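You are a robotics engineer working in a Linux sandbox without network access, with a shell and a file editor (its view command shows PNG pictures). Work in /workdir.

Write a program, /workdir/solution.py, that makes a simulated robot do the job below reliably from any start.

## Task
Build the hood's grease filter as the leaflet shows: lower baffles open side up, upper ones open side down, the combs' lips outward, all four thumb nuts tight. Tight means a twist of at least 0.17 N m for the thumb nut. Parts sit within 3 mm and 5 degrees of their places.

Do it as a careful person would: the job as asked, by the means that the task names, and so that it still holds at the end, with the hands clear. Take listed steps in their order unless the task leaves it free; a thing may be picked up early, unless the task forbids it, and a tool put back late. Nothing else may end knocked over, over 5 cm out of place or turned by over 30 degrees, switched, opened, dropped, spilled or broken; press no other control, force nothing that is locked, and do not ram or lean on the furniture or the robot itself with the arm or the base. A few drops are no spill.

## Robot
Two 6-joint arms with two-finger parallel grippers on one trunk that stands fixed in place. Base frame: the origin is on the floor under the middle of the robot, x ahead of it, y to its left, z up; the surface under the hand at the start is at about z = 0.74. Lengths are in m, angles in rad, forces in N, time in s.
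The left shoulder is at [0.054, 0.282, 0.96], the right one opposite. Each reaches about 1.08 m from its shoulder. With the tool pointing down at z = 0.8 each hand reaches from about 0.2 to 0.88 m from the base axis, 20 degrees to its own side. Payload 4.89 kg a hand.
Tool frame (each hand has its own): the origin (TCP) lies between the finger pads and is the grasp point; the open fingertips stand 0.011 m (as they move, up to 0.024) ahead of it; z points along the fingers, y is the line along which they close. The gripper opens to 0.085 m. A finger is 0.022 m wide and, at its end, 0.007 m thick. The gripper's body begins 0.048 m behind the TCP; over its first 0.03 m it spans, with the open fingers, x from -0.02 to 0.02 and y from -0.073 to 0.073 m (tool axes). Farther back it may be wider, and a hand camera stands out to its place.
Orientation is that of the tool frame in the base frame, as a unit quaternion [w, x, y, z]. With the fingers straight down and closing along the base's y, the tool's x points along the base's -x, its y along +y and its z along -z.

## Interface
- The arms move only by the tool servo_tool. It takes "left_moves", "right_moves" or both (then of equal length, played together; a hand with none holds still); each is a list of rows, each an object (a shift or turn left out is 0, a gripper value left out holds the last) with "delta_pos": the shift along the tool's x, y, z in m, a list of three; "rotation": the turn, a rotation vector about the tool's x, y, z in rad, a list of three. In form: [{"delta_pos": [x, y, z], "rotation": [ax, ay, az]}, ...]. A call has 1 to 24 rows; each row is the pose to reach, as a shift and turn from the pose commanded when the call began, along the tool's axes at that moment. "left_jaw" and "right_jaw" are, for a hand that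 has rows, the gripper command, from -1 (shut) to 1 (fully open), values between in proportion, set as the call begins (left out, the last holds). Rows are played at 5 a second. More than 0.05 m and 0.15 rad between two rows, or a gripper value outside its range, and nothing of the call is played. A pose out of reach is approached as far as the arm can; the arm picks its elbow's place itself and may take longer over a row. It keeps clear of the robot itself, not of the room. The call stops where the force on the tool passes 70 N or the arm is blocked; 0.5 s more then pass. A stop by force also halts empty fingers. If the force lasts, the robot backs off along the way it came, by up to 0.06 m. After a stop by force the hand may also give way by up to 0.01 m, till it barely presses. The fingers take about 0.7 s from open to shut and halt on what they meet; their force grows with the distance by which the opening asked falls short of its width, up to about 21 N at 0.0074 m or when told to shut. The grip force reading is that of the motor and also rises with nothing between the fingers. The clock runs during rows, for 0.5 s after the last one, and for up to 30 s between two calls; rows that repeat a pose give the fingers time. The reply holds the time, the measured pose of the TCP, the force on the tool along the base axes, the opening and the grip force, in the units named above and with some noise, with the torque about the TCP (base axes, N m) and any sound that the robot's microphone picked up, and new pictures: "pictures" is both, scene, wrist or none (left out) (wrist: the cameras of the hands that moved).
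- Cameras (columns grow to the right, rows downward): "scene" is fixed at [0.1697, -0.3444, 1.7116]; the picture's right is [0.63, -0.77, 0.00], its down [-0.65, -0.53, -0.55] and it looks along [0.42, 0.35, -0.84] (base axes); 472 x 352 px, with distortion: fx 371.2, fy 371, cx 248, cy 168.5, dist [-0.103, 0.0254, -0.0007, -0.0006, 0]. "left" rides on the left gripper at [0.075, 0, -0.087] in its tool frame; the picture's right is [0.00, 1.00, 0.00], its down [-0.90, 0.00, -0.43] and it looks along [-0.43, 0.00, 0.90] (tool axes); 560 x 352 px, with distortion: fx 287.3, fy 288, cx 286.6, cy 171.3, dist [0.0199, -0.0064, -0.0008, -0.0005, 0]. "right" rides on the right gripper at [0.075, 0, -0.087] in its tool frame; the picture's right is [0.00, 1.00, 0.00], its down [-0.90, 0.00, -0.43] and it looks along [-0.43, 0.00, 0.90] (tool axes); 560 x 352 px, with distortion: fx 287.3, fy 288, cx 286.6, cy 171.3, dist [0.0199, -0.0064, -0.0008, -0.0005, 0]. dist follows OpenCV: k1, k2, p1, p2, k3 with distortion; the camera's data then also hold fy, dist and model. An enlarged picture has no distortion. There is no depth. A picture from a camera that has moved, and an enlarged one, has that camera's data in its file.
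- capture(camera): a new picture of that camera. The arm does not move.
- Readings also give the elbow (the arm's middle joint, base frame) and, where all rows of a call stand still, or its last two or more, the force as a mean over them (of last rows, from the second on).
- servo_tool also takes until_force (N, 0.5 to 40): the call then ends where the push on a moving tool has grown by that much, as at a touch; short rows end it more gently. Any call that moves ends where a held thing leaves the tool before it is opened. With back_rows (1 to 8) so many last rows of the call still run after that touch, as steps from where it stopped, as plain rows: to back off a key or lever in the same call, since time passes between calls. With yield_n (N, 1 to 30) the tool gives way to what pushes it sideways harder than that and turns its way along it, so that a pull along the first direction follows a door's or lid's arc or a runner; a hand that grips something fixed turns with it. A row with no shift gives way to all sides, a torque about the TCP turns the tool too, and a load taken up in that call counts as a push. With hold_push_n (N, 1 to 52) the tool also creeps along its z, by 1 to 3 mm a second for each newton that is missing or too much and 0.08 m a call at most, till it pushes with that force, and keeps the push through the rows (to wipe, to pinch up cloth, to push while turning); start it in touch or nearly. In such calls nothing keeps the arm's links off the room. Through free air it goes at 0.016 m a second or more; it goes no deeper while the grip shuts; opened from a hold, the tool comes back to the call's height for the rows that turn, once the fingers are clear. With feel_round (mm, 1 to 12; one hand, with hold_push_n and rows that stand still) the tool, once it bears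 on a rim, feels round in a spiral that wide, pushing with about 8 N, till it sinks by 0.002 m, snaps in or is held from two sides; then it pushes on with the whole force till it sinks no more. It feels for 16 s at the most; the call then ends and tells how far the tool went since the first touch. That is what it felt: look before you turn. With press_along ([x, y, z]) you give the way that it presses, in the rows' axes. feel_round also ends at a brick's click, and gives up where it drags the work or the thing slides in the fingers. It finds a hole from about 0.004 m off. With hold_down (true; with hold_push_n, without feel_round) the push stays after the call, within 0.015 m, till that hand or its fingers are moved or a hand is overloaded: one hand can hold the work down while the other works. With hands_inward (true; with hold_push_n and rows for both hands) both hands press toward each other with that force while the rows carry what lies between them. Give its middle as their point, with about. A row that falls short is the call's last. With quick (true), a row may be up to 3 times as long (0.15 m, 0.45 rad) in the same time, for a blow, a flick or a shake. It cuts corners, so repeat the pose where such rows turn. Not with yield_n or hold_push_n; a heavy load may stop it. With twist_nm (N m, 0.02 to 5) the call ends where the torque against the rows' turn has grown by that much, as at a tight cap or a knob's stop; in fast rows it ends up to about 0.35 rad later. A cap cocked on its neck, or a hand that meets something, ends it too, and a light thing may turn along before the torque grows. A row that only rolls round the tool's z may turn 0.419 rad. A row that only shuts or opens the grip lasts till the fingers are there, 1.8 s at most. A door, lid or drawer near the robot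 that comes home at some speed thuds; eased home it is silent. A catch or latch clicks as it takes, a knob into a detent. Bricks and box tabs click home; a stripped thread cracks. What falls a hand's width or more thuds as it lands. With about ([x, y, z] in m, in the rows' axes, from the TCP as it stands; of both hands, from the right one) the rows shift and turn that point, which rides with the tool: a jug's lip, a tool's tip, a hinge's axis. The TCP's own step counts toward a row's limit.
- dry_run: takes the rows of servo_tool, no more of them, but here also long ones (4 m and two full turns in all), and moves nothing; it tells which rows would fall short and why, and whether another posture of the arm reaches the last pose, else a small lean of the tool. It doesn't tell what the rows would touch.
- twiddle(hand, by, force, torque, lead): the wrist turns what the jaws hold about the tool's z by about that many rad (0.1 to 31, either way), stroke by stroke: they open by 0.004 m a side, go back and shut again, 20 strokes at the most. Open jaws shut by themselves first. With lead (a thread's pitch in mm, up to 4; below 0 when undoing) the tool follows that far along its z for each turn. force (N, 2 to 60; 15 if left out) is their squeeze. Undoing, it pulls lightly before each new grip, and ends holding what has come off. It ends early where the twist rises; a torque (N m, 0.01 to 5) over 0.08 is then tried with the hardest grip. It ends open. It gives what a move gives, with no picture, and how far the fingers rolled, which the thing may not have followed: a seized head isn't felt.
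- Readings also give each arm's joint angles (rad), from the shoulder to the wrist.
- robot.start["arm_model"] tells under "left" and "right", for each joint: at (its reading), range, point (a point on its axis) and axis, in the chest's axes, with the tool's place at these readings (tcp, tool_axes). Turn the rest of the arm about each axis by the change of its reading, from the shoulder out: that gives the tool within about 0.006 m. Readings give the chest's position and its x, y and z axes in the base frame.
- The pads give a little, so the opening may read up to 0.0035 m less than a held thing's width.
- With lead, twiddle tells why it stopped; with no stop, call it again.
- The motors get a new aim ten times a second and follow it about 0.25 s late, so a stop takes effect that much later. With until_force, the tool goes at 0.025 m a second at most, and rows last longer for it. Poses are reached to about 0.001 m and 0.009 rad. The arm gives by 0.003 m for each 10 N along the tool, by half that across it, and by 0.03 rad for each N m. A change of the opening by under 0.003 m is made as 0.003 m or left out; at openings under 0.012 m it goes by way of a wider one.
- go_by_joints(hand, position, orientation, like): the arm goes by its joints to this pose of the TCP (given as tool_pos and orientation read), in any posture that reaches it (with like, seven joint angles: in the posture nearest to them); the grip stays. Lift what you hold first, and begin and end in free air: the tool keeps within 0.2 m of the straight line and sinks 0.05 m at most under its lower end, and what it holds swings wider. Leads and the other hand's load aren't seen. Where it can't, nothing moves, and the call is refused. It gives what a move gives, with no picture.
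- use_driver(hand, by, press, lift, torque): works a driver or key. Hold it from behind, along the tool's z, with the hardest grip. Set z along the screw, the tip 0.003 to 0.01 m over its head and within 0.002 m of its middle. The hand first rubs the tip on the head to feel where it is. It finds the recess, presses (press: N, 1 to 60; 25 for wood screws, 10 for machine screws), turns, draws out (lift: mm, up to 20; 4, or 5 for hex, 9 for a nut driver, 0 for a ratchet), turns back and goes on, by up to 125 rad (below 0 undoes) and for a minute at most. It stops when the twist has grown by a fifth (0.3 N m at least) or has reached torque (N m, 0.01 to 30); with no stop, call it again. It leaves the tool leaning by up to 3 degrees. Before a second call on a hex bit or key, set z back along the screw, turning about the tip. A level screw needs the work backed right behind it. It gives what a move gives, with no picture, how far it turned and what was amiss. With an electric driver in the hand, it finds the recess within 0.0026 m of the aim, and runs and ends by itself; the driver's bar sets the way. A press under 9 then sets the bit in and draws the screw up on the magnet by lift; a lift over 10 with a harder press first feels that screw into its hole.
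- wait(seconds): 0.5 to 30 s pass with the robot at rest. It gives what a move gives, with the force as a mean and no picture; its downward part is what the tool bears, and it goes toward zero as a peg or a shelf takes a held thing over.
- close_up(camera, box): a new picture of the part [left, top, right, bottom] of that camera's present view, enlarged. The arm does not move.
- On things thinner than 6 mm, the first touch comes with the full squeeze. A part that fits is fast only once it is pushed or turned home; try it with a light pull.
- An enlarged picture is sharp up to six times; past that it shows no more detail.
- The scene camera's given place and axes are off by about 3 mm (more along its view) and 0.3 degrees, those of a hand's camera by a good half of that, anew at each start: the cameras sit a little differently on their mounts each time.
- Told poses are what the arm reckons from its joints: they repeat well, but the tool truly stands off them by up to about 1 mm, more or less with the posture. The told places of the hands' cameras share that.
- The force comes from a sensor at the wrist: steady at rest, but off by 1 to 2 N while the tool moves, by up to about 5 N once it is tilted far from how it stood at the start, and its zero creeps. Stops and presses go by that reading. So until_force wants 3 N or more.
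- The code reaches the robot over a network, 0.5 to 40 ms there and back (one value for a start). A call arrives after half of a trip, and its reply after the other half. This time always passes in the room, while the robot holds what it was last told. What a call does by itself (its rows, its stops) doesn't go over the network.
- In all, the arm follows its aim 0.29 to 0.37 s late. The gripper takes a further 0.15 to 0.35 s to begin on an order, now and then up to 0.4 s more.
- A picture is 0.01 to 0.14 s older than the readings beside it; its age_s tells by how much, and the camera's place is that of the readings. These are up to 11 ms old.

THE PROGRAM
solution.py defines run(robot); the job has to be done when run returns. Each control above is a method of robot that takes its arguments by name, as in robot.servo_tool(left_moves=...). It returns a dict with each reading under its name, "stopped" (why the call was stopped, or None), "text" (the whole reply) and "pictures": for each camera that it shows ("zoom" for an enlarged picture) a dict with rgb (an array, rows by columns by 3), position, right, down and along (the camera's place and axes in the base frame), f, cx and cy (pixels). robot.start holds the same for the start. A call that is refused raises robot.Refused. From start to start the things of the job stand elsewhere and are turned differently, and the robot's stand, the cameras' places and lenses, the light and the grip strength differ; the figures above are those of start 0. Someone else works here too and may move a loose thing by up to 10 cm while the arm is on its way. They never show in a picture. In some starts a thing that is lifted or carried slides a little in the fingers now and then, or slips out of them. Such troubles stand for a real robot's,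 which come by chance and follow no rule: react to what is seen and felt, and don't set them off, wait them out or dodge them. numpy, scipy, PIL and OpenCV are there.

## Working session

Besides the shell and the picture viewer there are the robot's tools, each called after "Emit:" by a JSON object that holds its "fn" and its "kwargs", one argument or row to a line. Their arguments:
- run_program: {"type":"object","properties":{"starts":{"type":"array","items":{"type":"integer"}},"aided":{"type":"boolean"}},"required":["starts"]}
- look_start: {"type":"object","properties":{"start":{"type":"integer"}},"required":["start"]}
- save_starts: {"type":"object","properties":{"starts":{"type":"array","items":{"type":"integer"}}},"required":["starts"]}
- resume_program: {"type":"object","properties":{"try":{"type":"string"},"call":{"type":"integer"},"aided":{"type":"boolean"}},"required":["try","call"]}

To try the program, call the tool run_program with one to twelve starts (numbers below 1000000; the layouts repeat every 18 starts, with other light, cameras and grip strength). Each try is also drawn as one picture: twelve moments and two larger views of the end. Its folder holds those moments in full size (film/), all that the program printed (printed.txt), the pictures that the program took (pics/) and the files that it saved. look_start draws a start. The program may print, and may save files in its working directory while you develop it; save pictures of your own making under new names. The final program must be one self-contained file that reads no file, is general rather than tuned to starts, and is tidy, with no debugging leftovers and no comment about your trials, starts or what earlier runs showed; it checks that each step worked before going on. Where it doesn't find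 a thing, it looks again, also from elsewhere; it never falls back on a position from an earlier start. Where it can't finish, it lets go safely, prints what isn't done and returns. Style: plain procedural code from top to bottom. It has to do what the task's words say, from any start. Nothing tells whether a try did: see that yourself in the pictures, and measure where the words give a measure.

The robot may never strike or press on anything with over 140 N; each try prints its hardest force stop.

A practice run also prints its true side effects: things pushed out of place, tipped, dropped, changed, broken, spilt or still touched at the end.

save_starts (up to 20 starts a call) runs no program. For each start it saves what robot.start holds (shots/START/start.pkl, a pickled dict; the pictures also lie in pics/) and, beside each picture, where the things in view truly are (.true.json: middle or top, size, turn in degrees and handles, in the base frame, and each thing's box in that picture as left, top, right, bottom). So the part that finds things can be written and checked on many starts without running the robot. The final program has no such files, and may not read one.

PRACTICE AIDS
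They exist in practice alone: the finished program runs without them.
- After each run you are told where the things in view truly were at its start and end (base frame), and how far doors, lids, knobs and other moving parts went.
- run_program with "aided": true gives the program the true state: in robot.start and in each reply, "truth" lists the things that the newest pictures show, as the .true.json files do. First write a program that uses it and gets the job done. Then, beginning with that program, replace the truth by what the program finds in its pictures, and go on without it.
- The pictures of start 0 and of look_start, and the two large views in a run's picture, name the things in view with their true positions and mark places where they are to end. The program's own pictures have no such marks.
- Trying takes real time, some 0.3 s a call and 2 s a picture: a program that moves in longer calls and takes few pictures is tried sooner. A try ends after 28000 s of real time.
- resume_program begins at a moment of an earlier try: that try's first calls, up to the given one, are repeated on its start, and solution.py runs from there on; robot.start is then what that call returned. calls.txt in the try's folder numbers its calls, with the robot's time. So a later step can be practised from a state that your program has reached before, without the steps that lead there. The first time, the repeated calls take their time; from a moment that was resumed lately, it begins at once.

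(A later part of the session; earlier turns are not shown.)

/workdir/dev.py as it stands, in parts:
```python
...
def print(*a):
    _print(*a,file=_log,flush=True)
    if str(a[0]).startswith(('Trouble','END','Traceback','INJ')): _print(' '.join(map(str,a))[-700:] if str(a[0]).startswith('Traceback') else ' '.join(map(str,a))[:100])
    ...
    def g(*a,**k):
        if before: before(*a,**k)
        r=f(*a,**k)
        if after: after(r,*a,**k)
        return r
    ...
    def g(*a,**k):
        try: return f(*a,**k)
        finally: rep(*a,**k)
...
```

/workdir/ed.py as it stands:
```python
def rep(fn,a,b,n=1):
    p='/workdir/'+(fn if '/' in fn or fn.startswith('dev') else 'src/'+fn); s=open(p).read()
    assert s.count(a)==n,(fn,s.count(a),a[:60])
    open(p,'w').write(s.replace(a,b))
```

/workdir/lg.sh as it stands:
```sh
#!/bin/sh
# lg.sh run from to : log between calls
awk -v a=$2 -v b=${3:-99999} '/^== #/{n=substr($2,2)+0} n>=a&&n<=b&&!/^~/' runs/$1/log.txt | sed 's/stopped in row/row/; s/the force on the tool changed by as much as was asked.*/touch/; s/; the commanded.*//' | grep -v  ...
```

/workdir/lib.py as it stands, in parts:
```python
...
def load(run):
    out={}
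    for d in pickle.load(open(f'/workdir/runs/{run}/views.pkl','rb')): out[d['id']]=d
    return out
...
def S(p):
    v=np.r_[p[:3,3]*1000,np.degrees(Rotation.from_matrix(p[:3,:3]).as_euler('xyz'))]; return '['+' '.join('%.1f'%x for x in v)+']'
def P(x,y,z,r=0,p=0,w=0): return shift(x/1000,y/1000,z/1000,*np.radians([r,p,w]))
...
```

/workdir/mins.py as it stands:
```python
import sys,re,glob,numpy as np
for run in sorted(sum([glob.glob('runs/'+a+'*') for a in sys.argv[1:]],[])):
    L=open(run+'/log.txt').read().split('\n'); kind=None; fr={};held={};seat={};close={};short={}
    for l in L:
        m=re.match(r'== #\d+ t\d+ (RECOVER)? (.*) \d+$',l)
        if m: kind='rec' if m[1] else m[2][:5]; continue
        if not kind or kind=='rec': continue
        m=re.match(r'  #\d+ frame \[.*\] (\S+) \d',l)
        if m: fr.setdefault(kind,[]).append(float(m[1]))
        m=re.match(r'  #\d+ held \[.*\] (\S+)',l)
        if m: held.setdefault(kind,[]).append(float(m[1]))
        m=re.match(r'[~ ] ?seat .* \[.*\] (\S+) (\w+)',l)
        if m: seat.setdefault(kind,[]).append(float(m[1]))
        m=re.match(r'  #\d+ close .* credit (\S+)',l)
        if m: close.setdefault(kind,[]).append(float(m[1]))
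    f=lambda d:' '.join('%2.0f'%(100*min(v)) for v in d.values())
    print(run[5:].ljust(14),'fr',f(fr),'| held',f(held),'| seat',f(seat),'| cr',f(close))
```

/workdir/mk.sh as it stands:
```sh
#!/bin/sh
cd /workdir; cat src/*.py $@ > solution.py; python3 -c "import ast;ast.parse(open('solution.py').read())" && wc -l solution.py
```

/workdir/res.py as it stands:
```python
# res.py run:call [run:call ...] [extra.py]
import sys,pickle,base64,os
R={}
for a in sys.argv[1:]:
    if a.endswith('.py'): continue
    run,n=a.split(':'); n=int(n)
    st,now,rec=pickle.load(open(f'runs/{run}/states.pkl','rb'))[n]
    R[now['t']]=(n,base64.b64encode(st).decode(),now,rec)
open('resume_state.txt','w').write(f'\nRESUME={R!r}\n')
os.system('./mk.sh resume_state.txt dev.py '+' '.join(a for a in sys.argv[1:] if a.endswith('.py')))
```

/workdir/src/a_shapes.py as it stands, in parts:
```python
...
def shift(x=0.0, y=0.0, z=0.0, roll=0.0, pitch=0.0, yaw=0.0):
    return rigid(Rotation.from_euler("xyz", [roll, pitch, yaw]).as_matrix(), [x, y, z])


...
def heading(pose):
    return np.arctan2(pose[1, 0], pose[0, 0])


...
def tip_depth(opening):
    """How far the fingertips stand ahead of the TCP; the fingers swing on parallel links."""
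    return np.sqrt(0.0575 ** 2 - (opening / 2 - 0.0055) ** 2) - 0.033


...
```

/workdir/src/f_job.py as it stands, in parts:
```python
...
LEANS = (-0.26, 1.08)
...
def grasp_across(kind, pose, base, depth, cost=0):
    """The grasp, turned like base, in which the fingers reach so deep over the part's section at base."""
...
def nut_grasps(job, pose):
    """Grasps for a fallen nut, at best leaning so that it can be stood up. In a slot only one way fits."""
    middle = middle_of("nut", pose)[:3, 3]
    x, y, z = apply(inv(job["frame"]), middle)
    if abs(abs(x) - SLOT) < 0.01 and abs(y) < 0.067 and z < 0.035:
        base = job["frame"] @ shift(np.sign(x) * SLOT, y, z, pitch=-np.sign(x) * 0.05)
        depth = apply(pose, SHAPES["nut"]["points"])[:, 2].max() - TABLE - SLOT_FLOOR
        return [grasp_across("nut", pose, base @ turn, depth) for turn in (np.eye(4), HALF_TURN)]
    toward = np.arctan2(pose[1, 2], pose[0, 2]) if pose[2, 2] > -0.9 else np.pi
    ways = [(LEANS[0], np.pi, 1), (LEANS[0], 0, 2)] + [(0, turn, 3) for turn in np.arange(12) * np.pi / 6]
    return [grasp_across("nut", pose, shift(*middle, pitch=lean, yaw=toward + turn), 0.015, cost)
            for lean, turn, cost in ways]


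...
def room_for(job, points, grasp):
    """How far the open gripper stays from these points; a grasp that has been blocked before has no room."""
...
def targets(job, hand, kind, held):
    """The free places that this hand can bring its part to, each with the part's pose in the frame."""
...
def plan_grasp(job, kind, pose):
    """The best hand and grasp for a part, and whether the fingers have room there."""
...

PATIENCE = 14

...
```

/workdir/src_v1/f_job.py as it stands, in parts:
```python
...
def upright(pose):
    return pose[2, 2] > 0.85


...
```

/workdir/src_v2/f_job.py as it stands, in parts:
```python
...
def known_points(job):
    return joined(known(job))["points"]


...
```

View /workdir/pics/m.png

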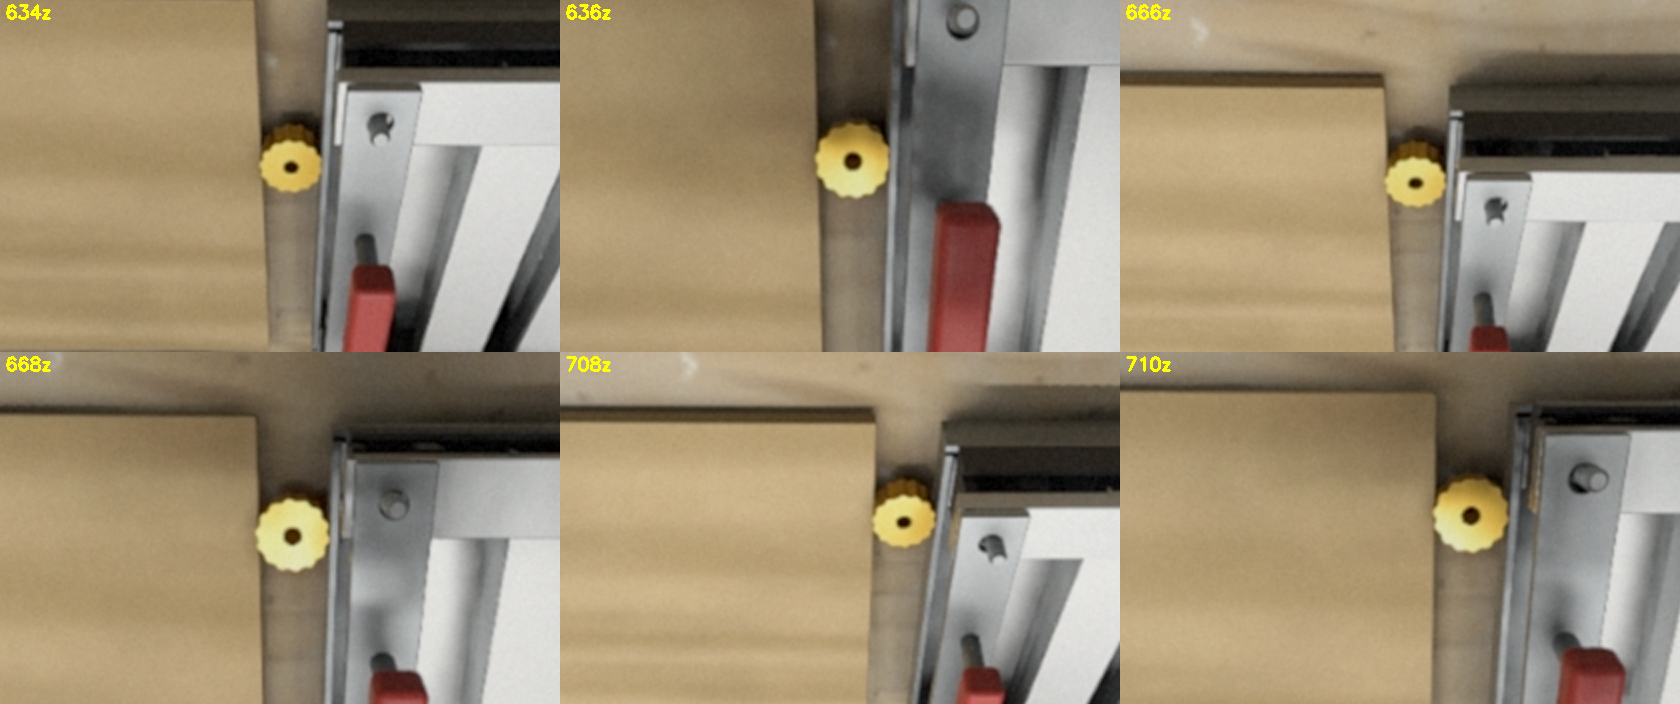

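```bash
cd /workdir; cat > e.py <<'E'
from ed import rep
rep('f_job.py','''    ways = [(LEANS[0], np.pi, 1), (LEANS[0], 0, 2)] + [(0, turn, 3) for turn in np.arange(12) * np.pi / 6]
    return [grasp_across("nut", pose, shift(*middle, pitch=lean, yaw=toward + turn), 0.015, cost)
            for lean, turn, cost in ways]
''','''    ways = [(LEANS[0], toward + np.pi, 1), (LEANS[0], toward, 2)]
    ways += [(lean, heading(job["frame"]) + turn * np.pi / 6, 3) for lean in (0, -0.2, 0.2) for turn in range(12)]
    return [grasp_across("nut", pose, shift(*middle, pitch=lean, yaw=yaw), depth, cost + extra)
            for lean, yaw, cost in ways for depth, extra in ((0.015, 3 * upright(pose)), (0.01, 1.5))]
''')
E
python3 e.py; cat > t_deep4.py <<'E'
from lib import *
cases=[('030_start18',636,P(627.8,-17.9,740.5,1.9,-4.7,-0.1)),('030_start18',668,P(603.2,-18.5,740.5,1.3,-4.7,-0.1)),('030_start18',505,P(630.7,-11.7,746.8,-5.3,42.9,-90.0)),('030_start18',623,P(612.3,93.7,780.3,-0.5,51.0,-90.0)),
('030_start18',636,P(627.8,-17.9,756,180,0,0)),('030_start18',636,P(427.8,-17.9,756,180,0,0)),('030_start18',636,P(427.8,-17.9,752,0,90,30))]
for run,i,pose in cases:
    job=load(run)[i]['state']; F=job['frame']; job['blocked']=[]; job['loose']=[]
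    for k in range(3):
        t=time.time(); hand,g,ok=plan_grasp(job,'nut',pose); r=room_for(job,known_points(job),g)
        tip=g['hand']@shift(z=-tip_depth(g['width']))
        print(i,hand,'tip',S(tip),'w %.1f room %.1f cost %.1f'%(g['width']*1000,r*1000,g['cost']),'%.1fs'%(time.time()-t))
        job['blocked'].append(g['hand'])
E
python3 t_deep4.py; python3 res.py 030_start18:498 030_start18:631
```

```text
636 right tip [627.0 -17.8 748.6 -0.0 11.5 -89.8] w 24.5 room 1.3 cost 4.5 1.5s
636 right tip [626.9 -16.8 743.7 -0.0 11.5 -89.8] w 24.5 room -0.7 cost 6.0 1.4s
636 right tip [627.8 -17.9 748.0 0.0 0.0 -85.9] w 24.0 room -6.4 cost 0.0 1.3s
668 right tip [602.4 -18.3 748.7 -0.0 11.5 -89.8] w 24.5 room 1.1 cost 4.5 1.4s
668 right tip [602.3 -17.3 743.8 -0.0 11.5 -89.8] w 24.5 room -0.5 cost 6.0 1.4s
668 right tip [603.2 -18.5 748.0 0.0 0.0 0.0] w 24.0 room -6.4 cost 0.0 1.3s
505 right tip [631.7 -18.0 750.5 -0.0 11.5 -89.8] w 24.6 room 1.4 cost 3.0 1.1s
505 right tip [631.7 -18.9 754.9 0.0 -14.9 97.8] w 23.7 room -0.4 cost 2.5 1.1s
505 right tip [632.1 -18.8 756.6 0.0 0.0 -89.8] w 23.7 room -1.5 cost 4.5 1.0s
623 left tip [612.4 86.3 784.6 0.0 0.0 0.2] w 23.7 room 5.4 cost 3.0 1.2s
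623 left tip [611.9 86.0 784.7 0.0 11.5 0.2] w 24.2 room 3.0 cost 3.0 1.2s
623 left tip [612.8 86.0 784.7 0.0 -11.5 0.2] w 24.2 room 2.9 cost 3.0 1.2s
636 right tip [627.8 -17.2 742.2 -0.0 11.5 -89.8] w 23.7 room -0.3 cost 3.0 1.2s
636 right tip [627.8 -18.2 747.1 -0.0 11.5 -89.8] w 23.7 room 0.3 cost 4.5 1.2s
636 right tip [627.8 -17.2 742.2 -0.0 11.5 -89.8] w 23.7 room -5.0 cost 3.0 1.1s
636 right tip [428.6 -17.9 742.5 -0.0 -14.9 -0.0] w 23.7 room 103.3 cost 1.0 1.2s
636 right tip [427.3 -17.9 747.4 -0.0 -14.9 -0.0] w 23.7 room 104.3 cost 2.5 1.2s
636 right tip [427.8 -17.9 742.0 0.0 0.0 0.2] w 23.7 room 95.8 cost 3.0 1.1s
636 right tip [437.4 -12.4 749.9 0.0 -14.9 30.0] w 23.7 room 89.3 cost 2.0 1.2s
636 right tip [436.9 -12.7 748.8 0.0 0.0 0.2] w 26.0 room 86.7 cost 3.0 1.2s
636 right tip [437.4 -12.6 749.7 0.0 -11.5 0.2] w 26.0 room 94.3 cost 3.0 1.1s
1549 solution.py
```

Emit:
{"fn": "resume_program", "kwargs": {
  "try": "030_start18",
  "call": 631
}}

```text
start 18: the program ran to its end; ended at 2056 s after 113 calls; force stops 0; side effects: none; picture: runs/031_start18/film.png
truly, at the start (base frame, m): grease filter frame middle [0.66, 0.13, 0.771], turned -90.0 degrees; baffle middle [0.616, 0.637, 0.753], turned -131.0 degrees; baffle middle [0.654, 0.517, 0.756], turned -87.0 degrees; baffle middle [0.657, 0.457, 0.756], turned -87.0 degrees; baffle middle [0.66, 0.397, 0.756], turned -87.0 degrees; baffle middle [0.663, 0.338, 0.756], turned -87.0 degrees; baffle middle [0.665, -0.117, 0.756], turned 90.0 degrees; baffle middle [0.665, -0.179, 0.756], turned 90.0 degrees; baffle middle [0.665, -0.241, 0.756], turned 90.0 degrees; baffle middle [0.665, -0.303, 0.756], turned 90.0 degrees; spacer comb middle [0.79, 0.464, 0.766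], turned 93.0 degrees; clamp rail middle [0.807, 0.131, 0.76], turned -90.0 degrees; filter handle middle [0.665, -0.362, 0.767], turned 0.0 degrees; spacer comb middle [0.851, 0.467, 0.766], turned -87.0 degrees; clamp rail middle [0.863, 0.131, 0.76], turned -90.0 degrees; filter handle middle [0.665, -0.416, 0.767], turned 0.0 degrees
truly, at the end (base frame, m): grease filter frame middle [0.659, 0.128, 0.771], turned -90.0 degrees; baffle middle [0.659, 0.22, 0.751], turned -90.0 degrees; baffle middle [0.659, 0.173, 0.751], turned -90.0 degrees; baffle middle [0.659, 0.127, 0.751], turned -90.0 degrees; baffle middle [0.659, 0.081, 0.751], turned -90.0 degrees; baffle middle [0.66, 0.035, 0.751], turned -90.0 degrees; baffle middle [0.66, 0.198, 0.771], turned 90.0 degrees; baffle middle [0.66, 0.152, 0.771], turned 90.0 degrees; baffle middle [0.66, 0.106, 0.771], turned 90.0 degrees; baffle middle [0.66, 0.059, 0.771], turned 90.0 degrees; spacer comb middle [0.579, 0.129, 0.769], turned 90.0 degrees; clamp rail middle [0.582, 0.127, 0.784], turned -90.0 degrees; filter handle middle [0.661, 0.007, 0.806], turned 0.0 degrees; spacer comb middle [0.739, 0.129, 0.769], turned -90.0 degrees; clamp rail middle [0.738, 0.128, 0.783], turned -90.0 degrees; filter handle middle [0.66, 0.25, 0.806], turned 0.0 degrees
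END calls 744 placed 19 tight 4 t 2056 real 326
```

```bash
cd /workdir; ./lg.sh $(ls runs | tail -1) 631 | grep -v "lower short\|held\|frame \[" | head -40; python3 mins.py 030; for s in 22 25 29; do echo "--- $s"; ./lg.sh 030_start$s 400 | grep -B6 -A6 "nut slipped\|met something" | grep -v "lower short\|held\|frame \["; done
```

```text
== #631 t1508  nut 17
  #636 close nut [627.5 -17.6 741.0 2.5 -4.1 -0.1] 0.71 share 0.77 credit 1.48 
  plan right ROUGH [626.8 -22.4 772.6 -0.0 11.5 -89.8] w 24.4 room 1.0
  #639 gripped right w 24.5 F [-0.1, -0.7, 0.8]
  aside [481.0 11.0 740.5 0.0 -4.1 -0.2]
== #644 t1542  nut 17
  #649 close nut [482.3 10.8 739.9 0.5 -4.5 -0.0] 0.75 share 0.90 credit 1.66 
  plan left fair [482.3 10.8 771.6 0.0 0.0 0.0] w 24.0 room 27.4
  #652 gripped left w 23.1 F [0.2, -0.5, 0.6]
== #666 t1581  tighten 1 18
   #675 t1750 STOP the twist at the wrist rose to the torque asked for 2.513
== #678 t1755  nut 18
  #684 close nut [424.9 31.7 751.6 0.1 89.7 -0.0] 0.83 share 0.78 credit 1.61 
  plan left ROUGH [429.8 31.7 772.9 -0.0 -14.9 -0.1] w 23.7 room 97.0
  #687 gripped left w 24.5 F [0.2, 0.1, 0.8]
  aside [421.0 31.0 751.8 0.1 89.7 90.1]
== #692 t1792  nut 18
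  #698 close nut [420.4 30.8 751.7 -0.1 89.8 90.1] 0.88 share 0.77 credit 1.64 
  plan left ROUGH [420.3 47.0 773.0 0.0 -14.9 -89.7] w 23.7 room 72.7
  #701 gripped left w 24.5 F [1.0, -0.2, 0.2]
  aside [421.0 31.0 741.6 -0.0 13.0 -90.0]
== #707 t1837  nut 18
  #712 close nut [422.7 31.9 739.4 1.0 -4.2 -0.0] 0.74 share 0.92 credit 1.66 
  plan left fair [422.7 31.9 771.0 0.0 0.0 0.0] w 24.0 room 100.0
  #715 gripped left w 23.1 F [-0.1, 0.3, 0.9]
== #729 t1873  tighten 3 19
   #738 t2045 STOP the twist at the wrist rose to the torque asked for 3.648
The filter is built and its four nuts are tight.
== #744 t2056  end 19
END calls 744 placed 19 tight 4 t 2056 real 326
030_start18    fr 68 65 58 53 54 49 60 | held 72 76 63 83 62 76 | seat 66 76 70 78 63 79 | cr 159 157 166 168 153 143
030_start19    fr 66 60 60 51 52 51 57 | held 70 73 70 68 59 75 | seat 63 75 68 80 60  0 | cr 145 158 162 176 155 152
030_start20    fr 66 54 57 61 55 56 59 | held 67 65 74 70 64 68 | seat 67 77 66 80 61  0 | cr 146 153 159 182 156 129
030_start21    fr 55 50 62 49 57 48 55 | held 57 57 71 74 66 66 | seat 57 58 67 72 62 64 | cr 135 141 159 160 152 142
030_start22    fr 67 62 50 44 50 50 51 | held 76 73 68 81 59 67 | seat 64 74 59 80 60  0 | cr 144 153 157 173 160 119
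030_start23    fr 64 56 65 59 56 53 56 | held 69 69 80 77 65 77 | seat 66 75 67 78 61  0 | cr 145 162 165 167 154 146
030_start24    fr 71 62 62 52 54 56 61 | held 79 62 70 80 61 70 | seat 65 80 80 80 61 76 | cr 159 161 170 174 156 156
030_start25    fr 68 65 56 59 51 53 56 | held 66 73 65 78 60 65 | seat 70 77 66 78 58  0 | cr 157 167 160 179 157 146
030_start26    fr 61 54 64 47 55 50 54 | held 71 63 69 75 66 66 | seat 59 65 72 68 63 68 | cr 145 145 168 160 156 142
030_start27    fr 72 64 55 57 49 59 62 | held 75 68 74 85 58 71 | seat 69 81 73 82 55  0 | cr 155 168 162 186 151 151
030_start28    fr 62 57 56 52 46 49 57 | held 68 67 70 62 62 71 | seat 62 69 76 68 59 71 | cr 134 146 161 157 147 140
030_start29    fr 69 55 54 54 56 53 58 | held 76 67 71 70 59 69 | seat 62 77 71 79 60 73 | cr 150 158 164 183 149 145
--- 22
  #635 gripped left w 24.5 F [-0.4, -0.5, 0.4]
  aside [421.0 31.0 755.7 -179.7 -74.5 -90.0]
== #641 t1621  nut 17
  #648 close nut [423.4 31.7 755.4 178.3 1.7 180.0] 0.63 share 0.74 credit 1.36 
  plan left ROUGH [418.3 32.0 765.2 -0.0 -14.9 -0.0] w 24.0 room 105.7
Trouble: the fingers met something above the nut
== #650 t1644 RECOVER nut 17
  stock missing {}
== #666 t1670  nut 17
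  #672 close nut [423.6 31.7 755.2 179.1 1.4 180.0] 0.62 share 0.76 credit 1.39 
--
  aside [481.0 -29.0 756.1 179.5 -72.5 89.9]
== #696 t1750  nut 17
  #703 close nut [480.9 -30.2 753.6 0.2 89.0 89.8] 0.81 share 0.67 credit 1.48 
  plan right ROUGH [481.0 -14.0 775.0 0.0 -14.9 -90.3] w 23.7 room 19.6
  #706 gripped right w 22.9 F [-0.6, -1.3, 3.7]
Trouble: the nut slipped out of the right hand
== #707 t1779 RECOVER nut 17
  stock missing {}
== #726 t1821  nut 17
  #733 close nut [483.3 -34.1 753.8 172.6 89.6 -82.6] 0.77 share 0.70 credit 1.47 
--- 25
  #538 close nut [480.1 81.2 779.9 2.5 49.6 0.2] 0.80 share 0.75 credit 1.55 
== #538 t1304  nut 17
  #544 close nut [480.2 81.2 779.9 2.5 49.5 0.2] 0.80 share 0.74 credit 1.53 
  plan left ROUGH [482.5 81.1 808.2 -0.0 -14.9 -3.1] w 23.7 room 4.1
  #547 gripped left w 23.2 F [2.0, 1.4, 1.0]
Trouble: the nut slipped out of the left hand
== #548 t1334 RECOVER nut 17
  stock missing {'nut': 1}
  #562 close nut [481.1 79.1 778.5 2.5 46.9 0.1] 0.75 share 0.73 credit 1.48 
== #562 t1368  nut 17
  #568 close nut [481.1 78.9 778.5 1.9 46.6 0.1] 0.75 share 0.71 credit 1.46 
--- 29
  #806 close nut [530.9 87.2 738.8 1.0 -4.5 -0.0] 0.73 share 0.87 credit 1.60 
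  plan left fair [530.9 87.2 770.5 0.0 0.0 0.0] w 24.0 room 42.6
  #809 gripped left w 23.8 F [-0.6, -0.2, -0.5]
   #812 SOUND heard: thud
Trouble: the nut slipped out of the left hand
== #812 t2114 RECOVER nut 18
  stock missing {}
== #828 t2137  nut 18
  #834 close nut [544.2 26.5 754.7 179.7 1.9 180.0] 0.69 share 0.84 credit 1.53 
```

```bash
cd /workdir; cat > e.py <<'E'
from ed import rep
rep('f_job.py','PATIENCE = 14','PATIENCE = 20')
E
python3 e.py; ./mk.sh; cp -r src src_v4; awk 'length>120{print FILENAME": "FNR": "length}' solution.py; python3 -m pyflakes solution.py 2>&1 | head; python3 - <<'E'
import ast,re,collections
src=open('solution.py').read(); t=ast.parse(src)
names=collections.Counter(n.id for n in ast.walk(t) if isinstance(n,ast.Name) and isinstance(n.ctx,ast.Load))
for n in t.body:
    if isinstance(n,(ast.FunctionDef,ast.ClassDef)) and not names[n.name]: print('unused',n.name)
    if isinstance(n,ast.Assign):
        for x in ast.walk(n.targets[0]):
            if isinstance(x,ast.Name) and not names[x.id]: print('unused',x.id)
    if isinstance(n,ast.FunctionDef):
        used={x.id for x in ast.walk(n) if isinstance(x,ast.Name) and isinstance(x.ctx,ast.Load)}
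        for a in n.args.args:
            if a.arg not in used: print('unused arg',n.name,a.arg)
        for x in ast.walk(n):
            if isinstance(x,ast.Name) and isinstance(x.ctx,ast.Store) and x.id not in used and x.id!='_': print('unused local',n.name,x.id)
print(re.findall(r'open\(|pickle|truth|start\d',src))
E
grep -n "^ *#" solution.py | grep -v -- "-----"; ls runs/030_start18; head -5 runs/030_start18/calls.txt | cut -c1-200; grep -i twiddle runs/030_start18/calls.txt | head -3 | cut -c1-300
```

```text
1447 solution.py
python3.13: No module named pyflakes
unused run
[]
67:# The tool pointing down, with its camera on the -x side. Poses of a hand are given without it.
169:# The two kinds of baffle are the same part; this turns the one into the other.
251:# For each kind: its colour, the height at which that shows, and the half length and width of the patch.
524:# How far a guess may be off: along x, y and z, then about them.
532:# The height of each kind's middle over its underside; of a handle, that of its red bar.
617:# Fingers that shut further than this hold nothing.
765:# The leaflet's steps in their order, with each part's place in the frame.
970:# For each kind: its width between the fingers, where they take it (along, across), and how far down their tips go.
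971:# A baffle is taken off its middle so that its end shows in the hand's camera.
980:# How much wider than a part the fingers open.
982:# How far the hand may lean near the bench: with its camera below it, and with its camera above it.
984:# The middle of the slots between the handles and the upper baffles, and how low the fingertips can go in them.
1194:# A nut sits this high over its place on the start of its thread; a baffle that stops higher lies on a tooth.
calls.txt
film
film.png
log.txt
pics
printed.txt
solution.py
states.pkl
views.pkl
1 3.2 s servo_tool
2 5.5 s servo_tool
3 5.5 s capture
4 7.7 s servo_tool
5 7.7 s capture
463 904.6 s twiddle
465 973.1 s twiddle
467 994.0 s twiddle
```

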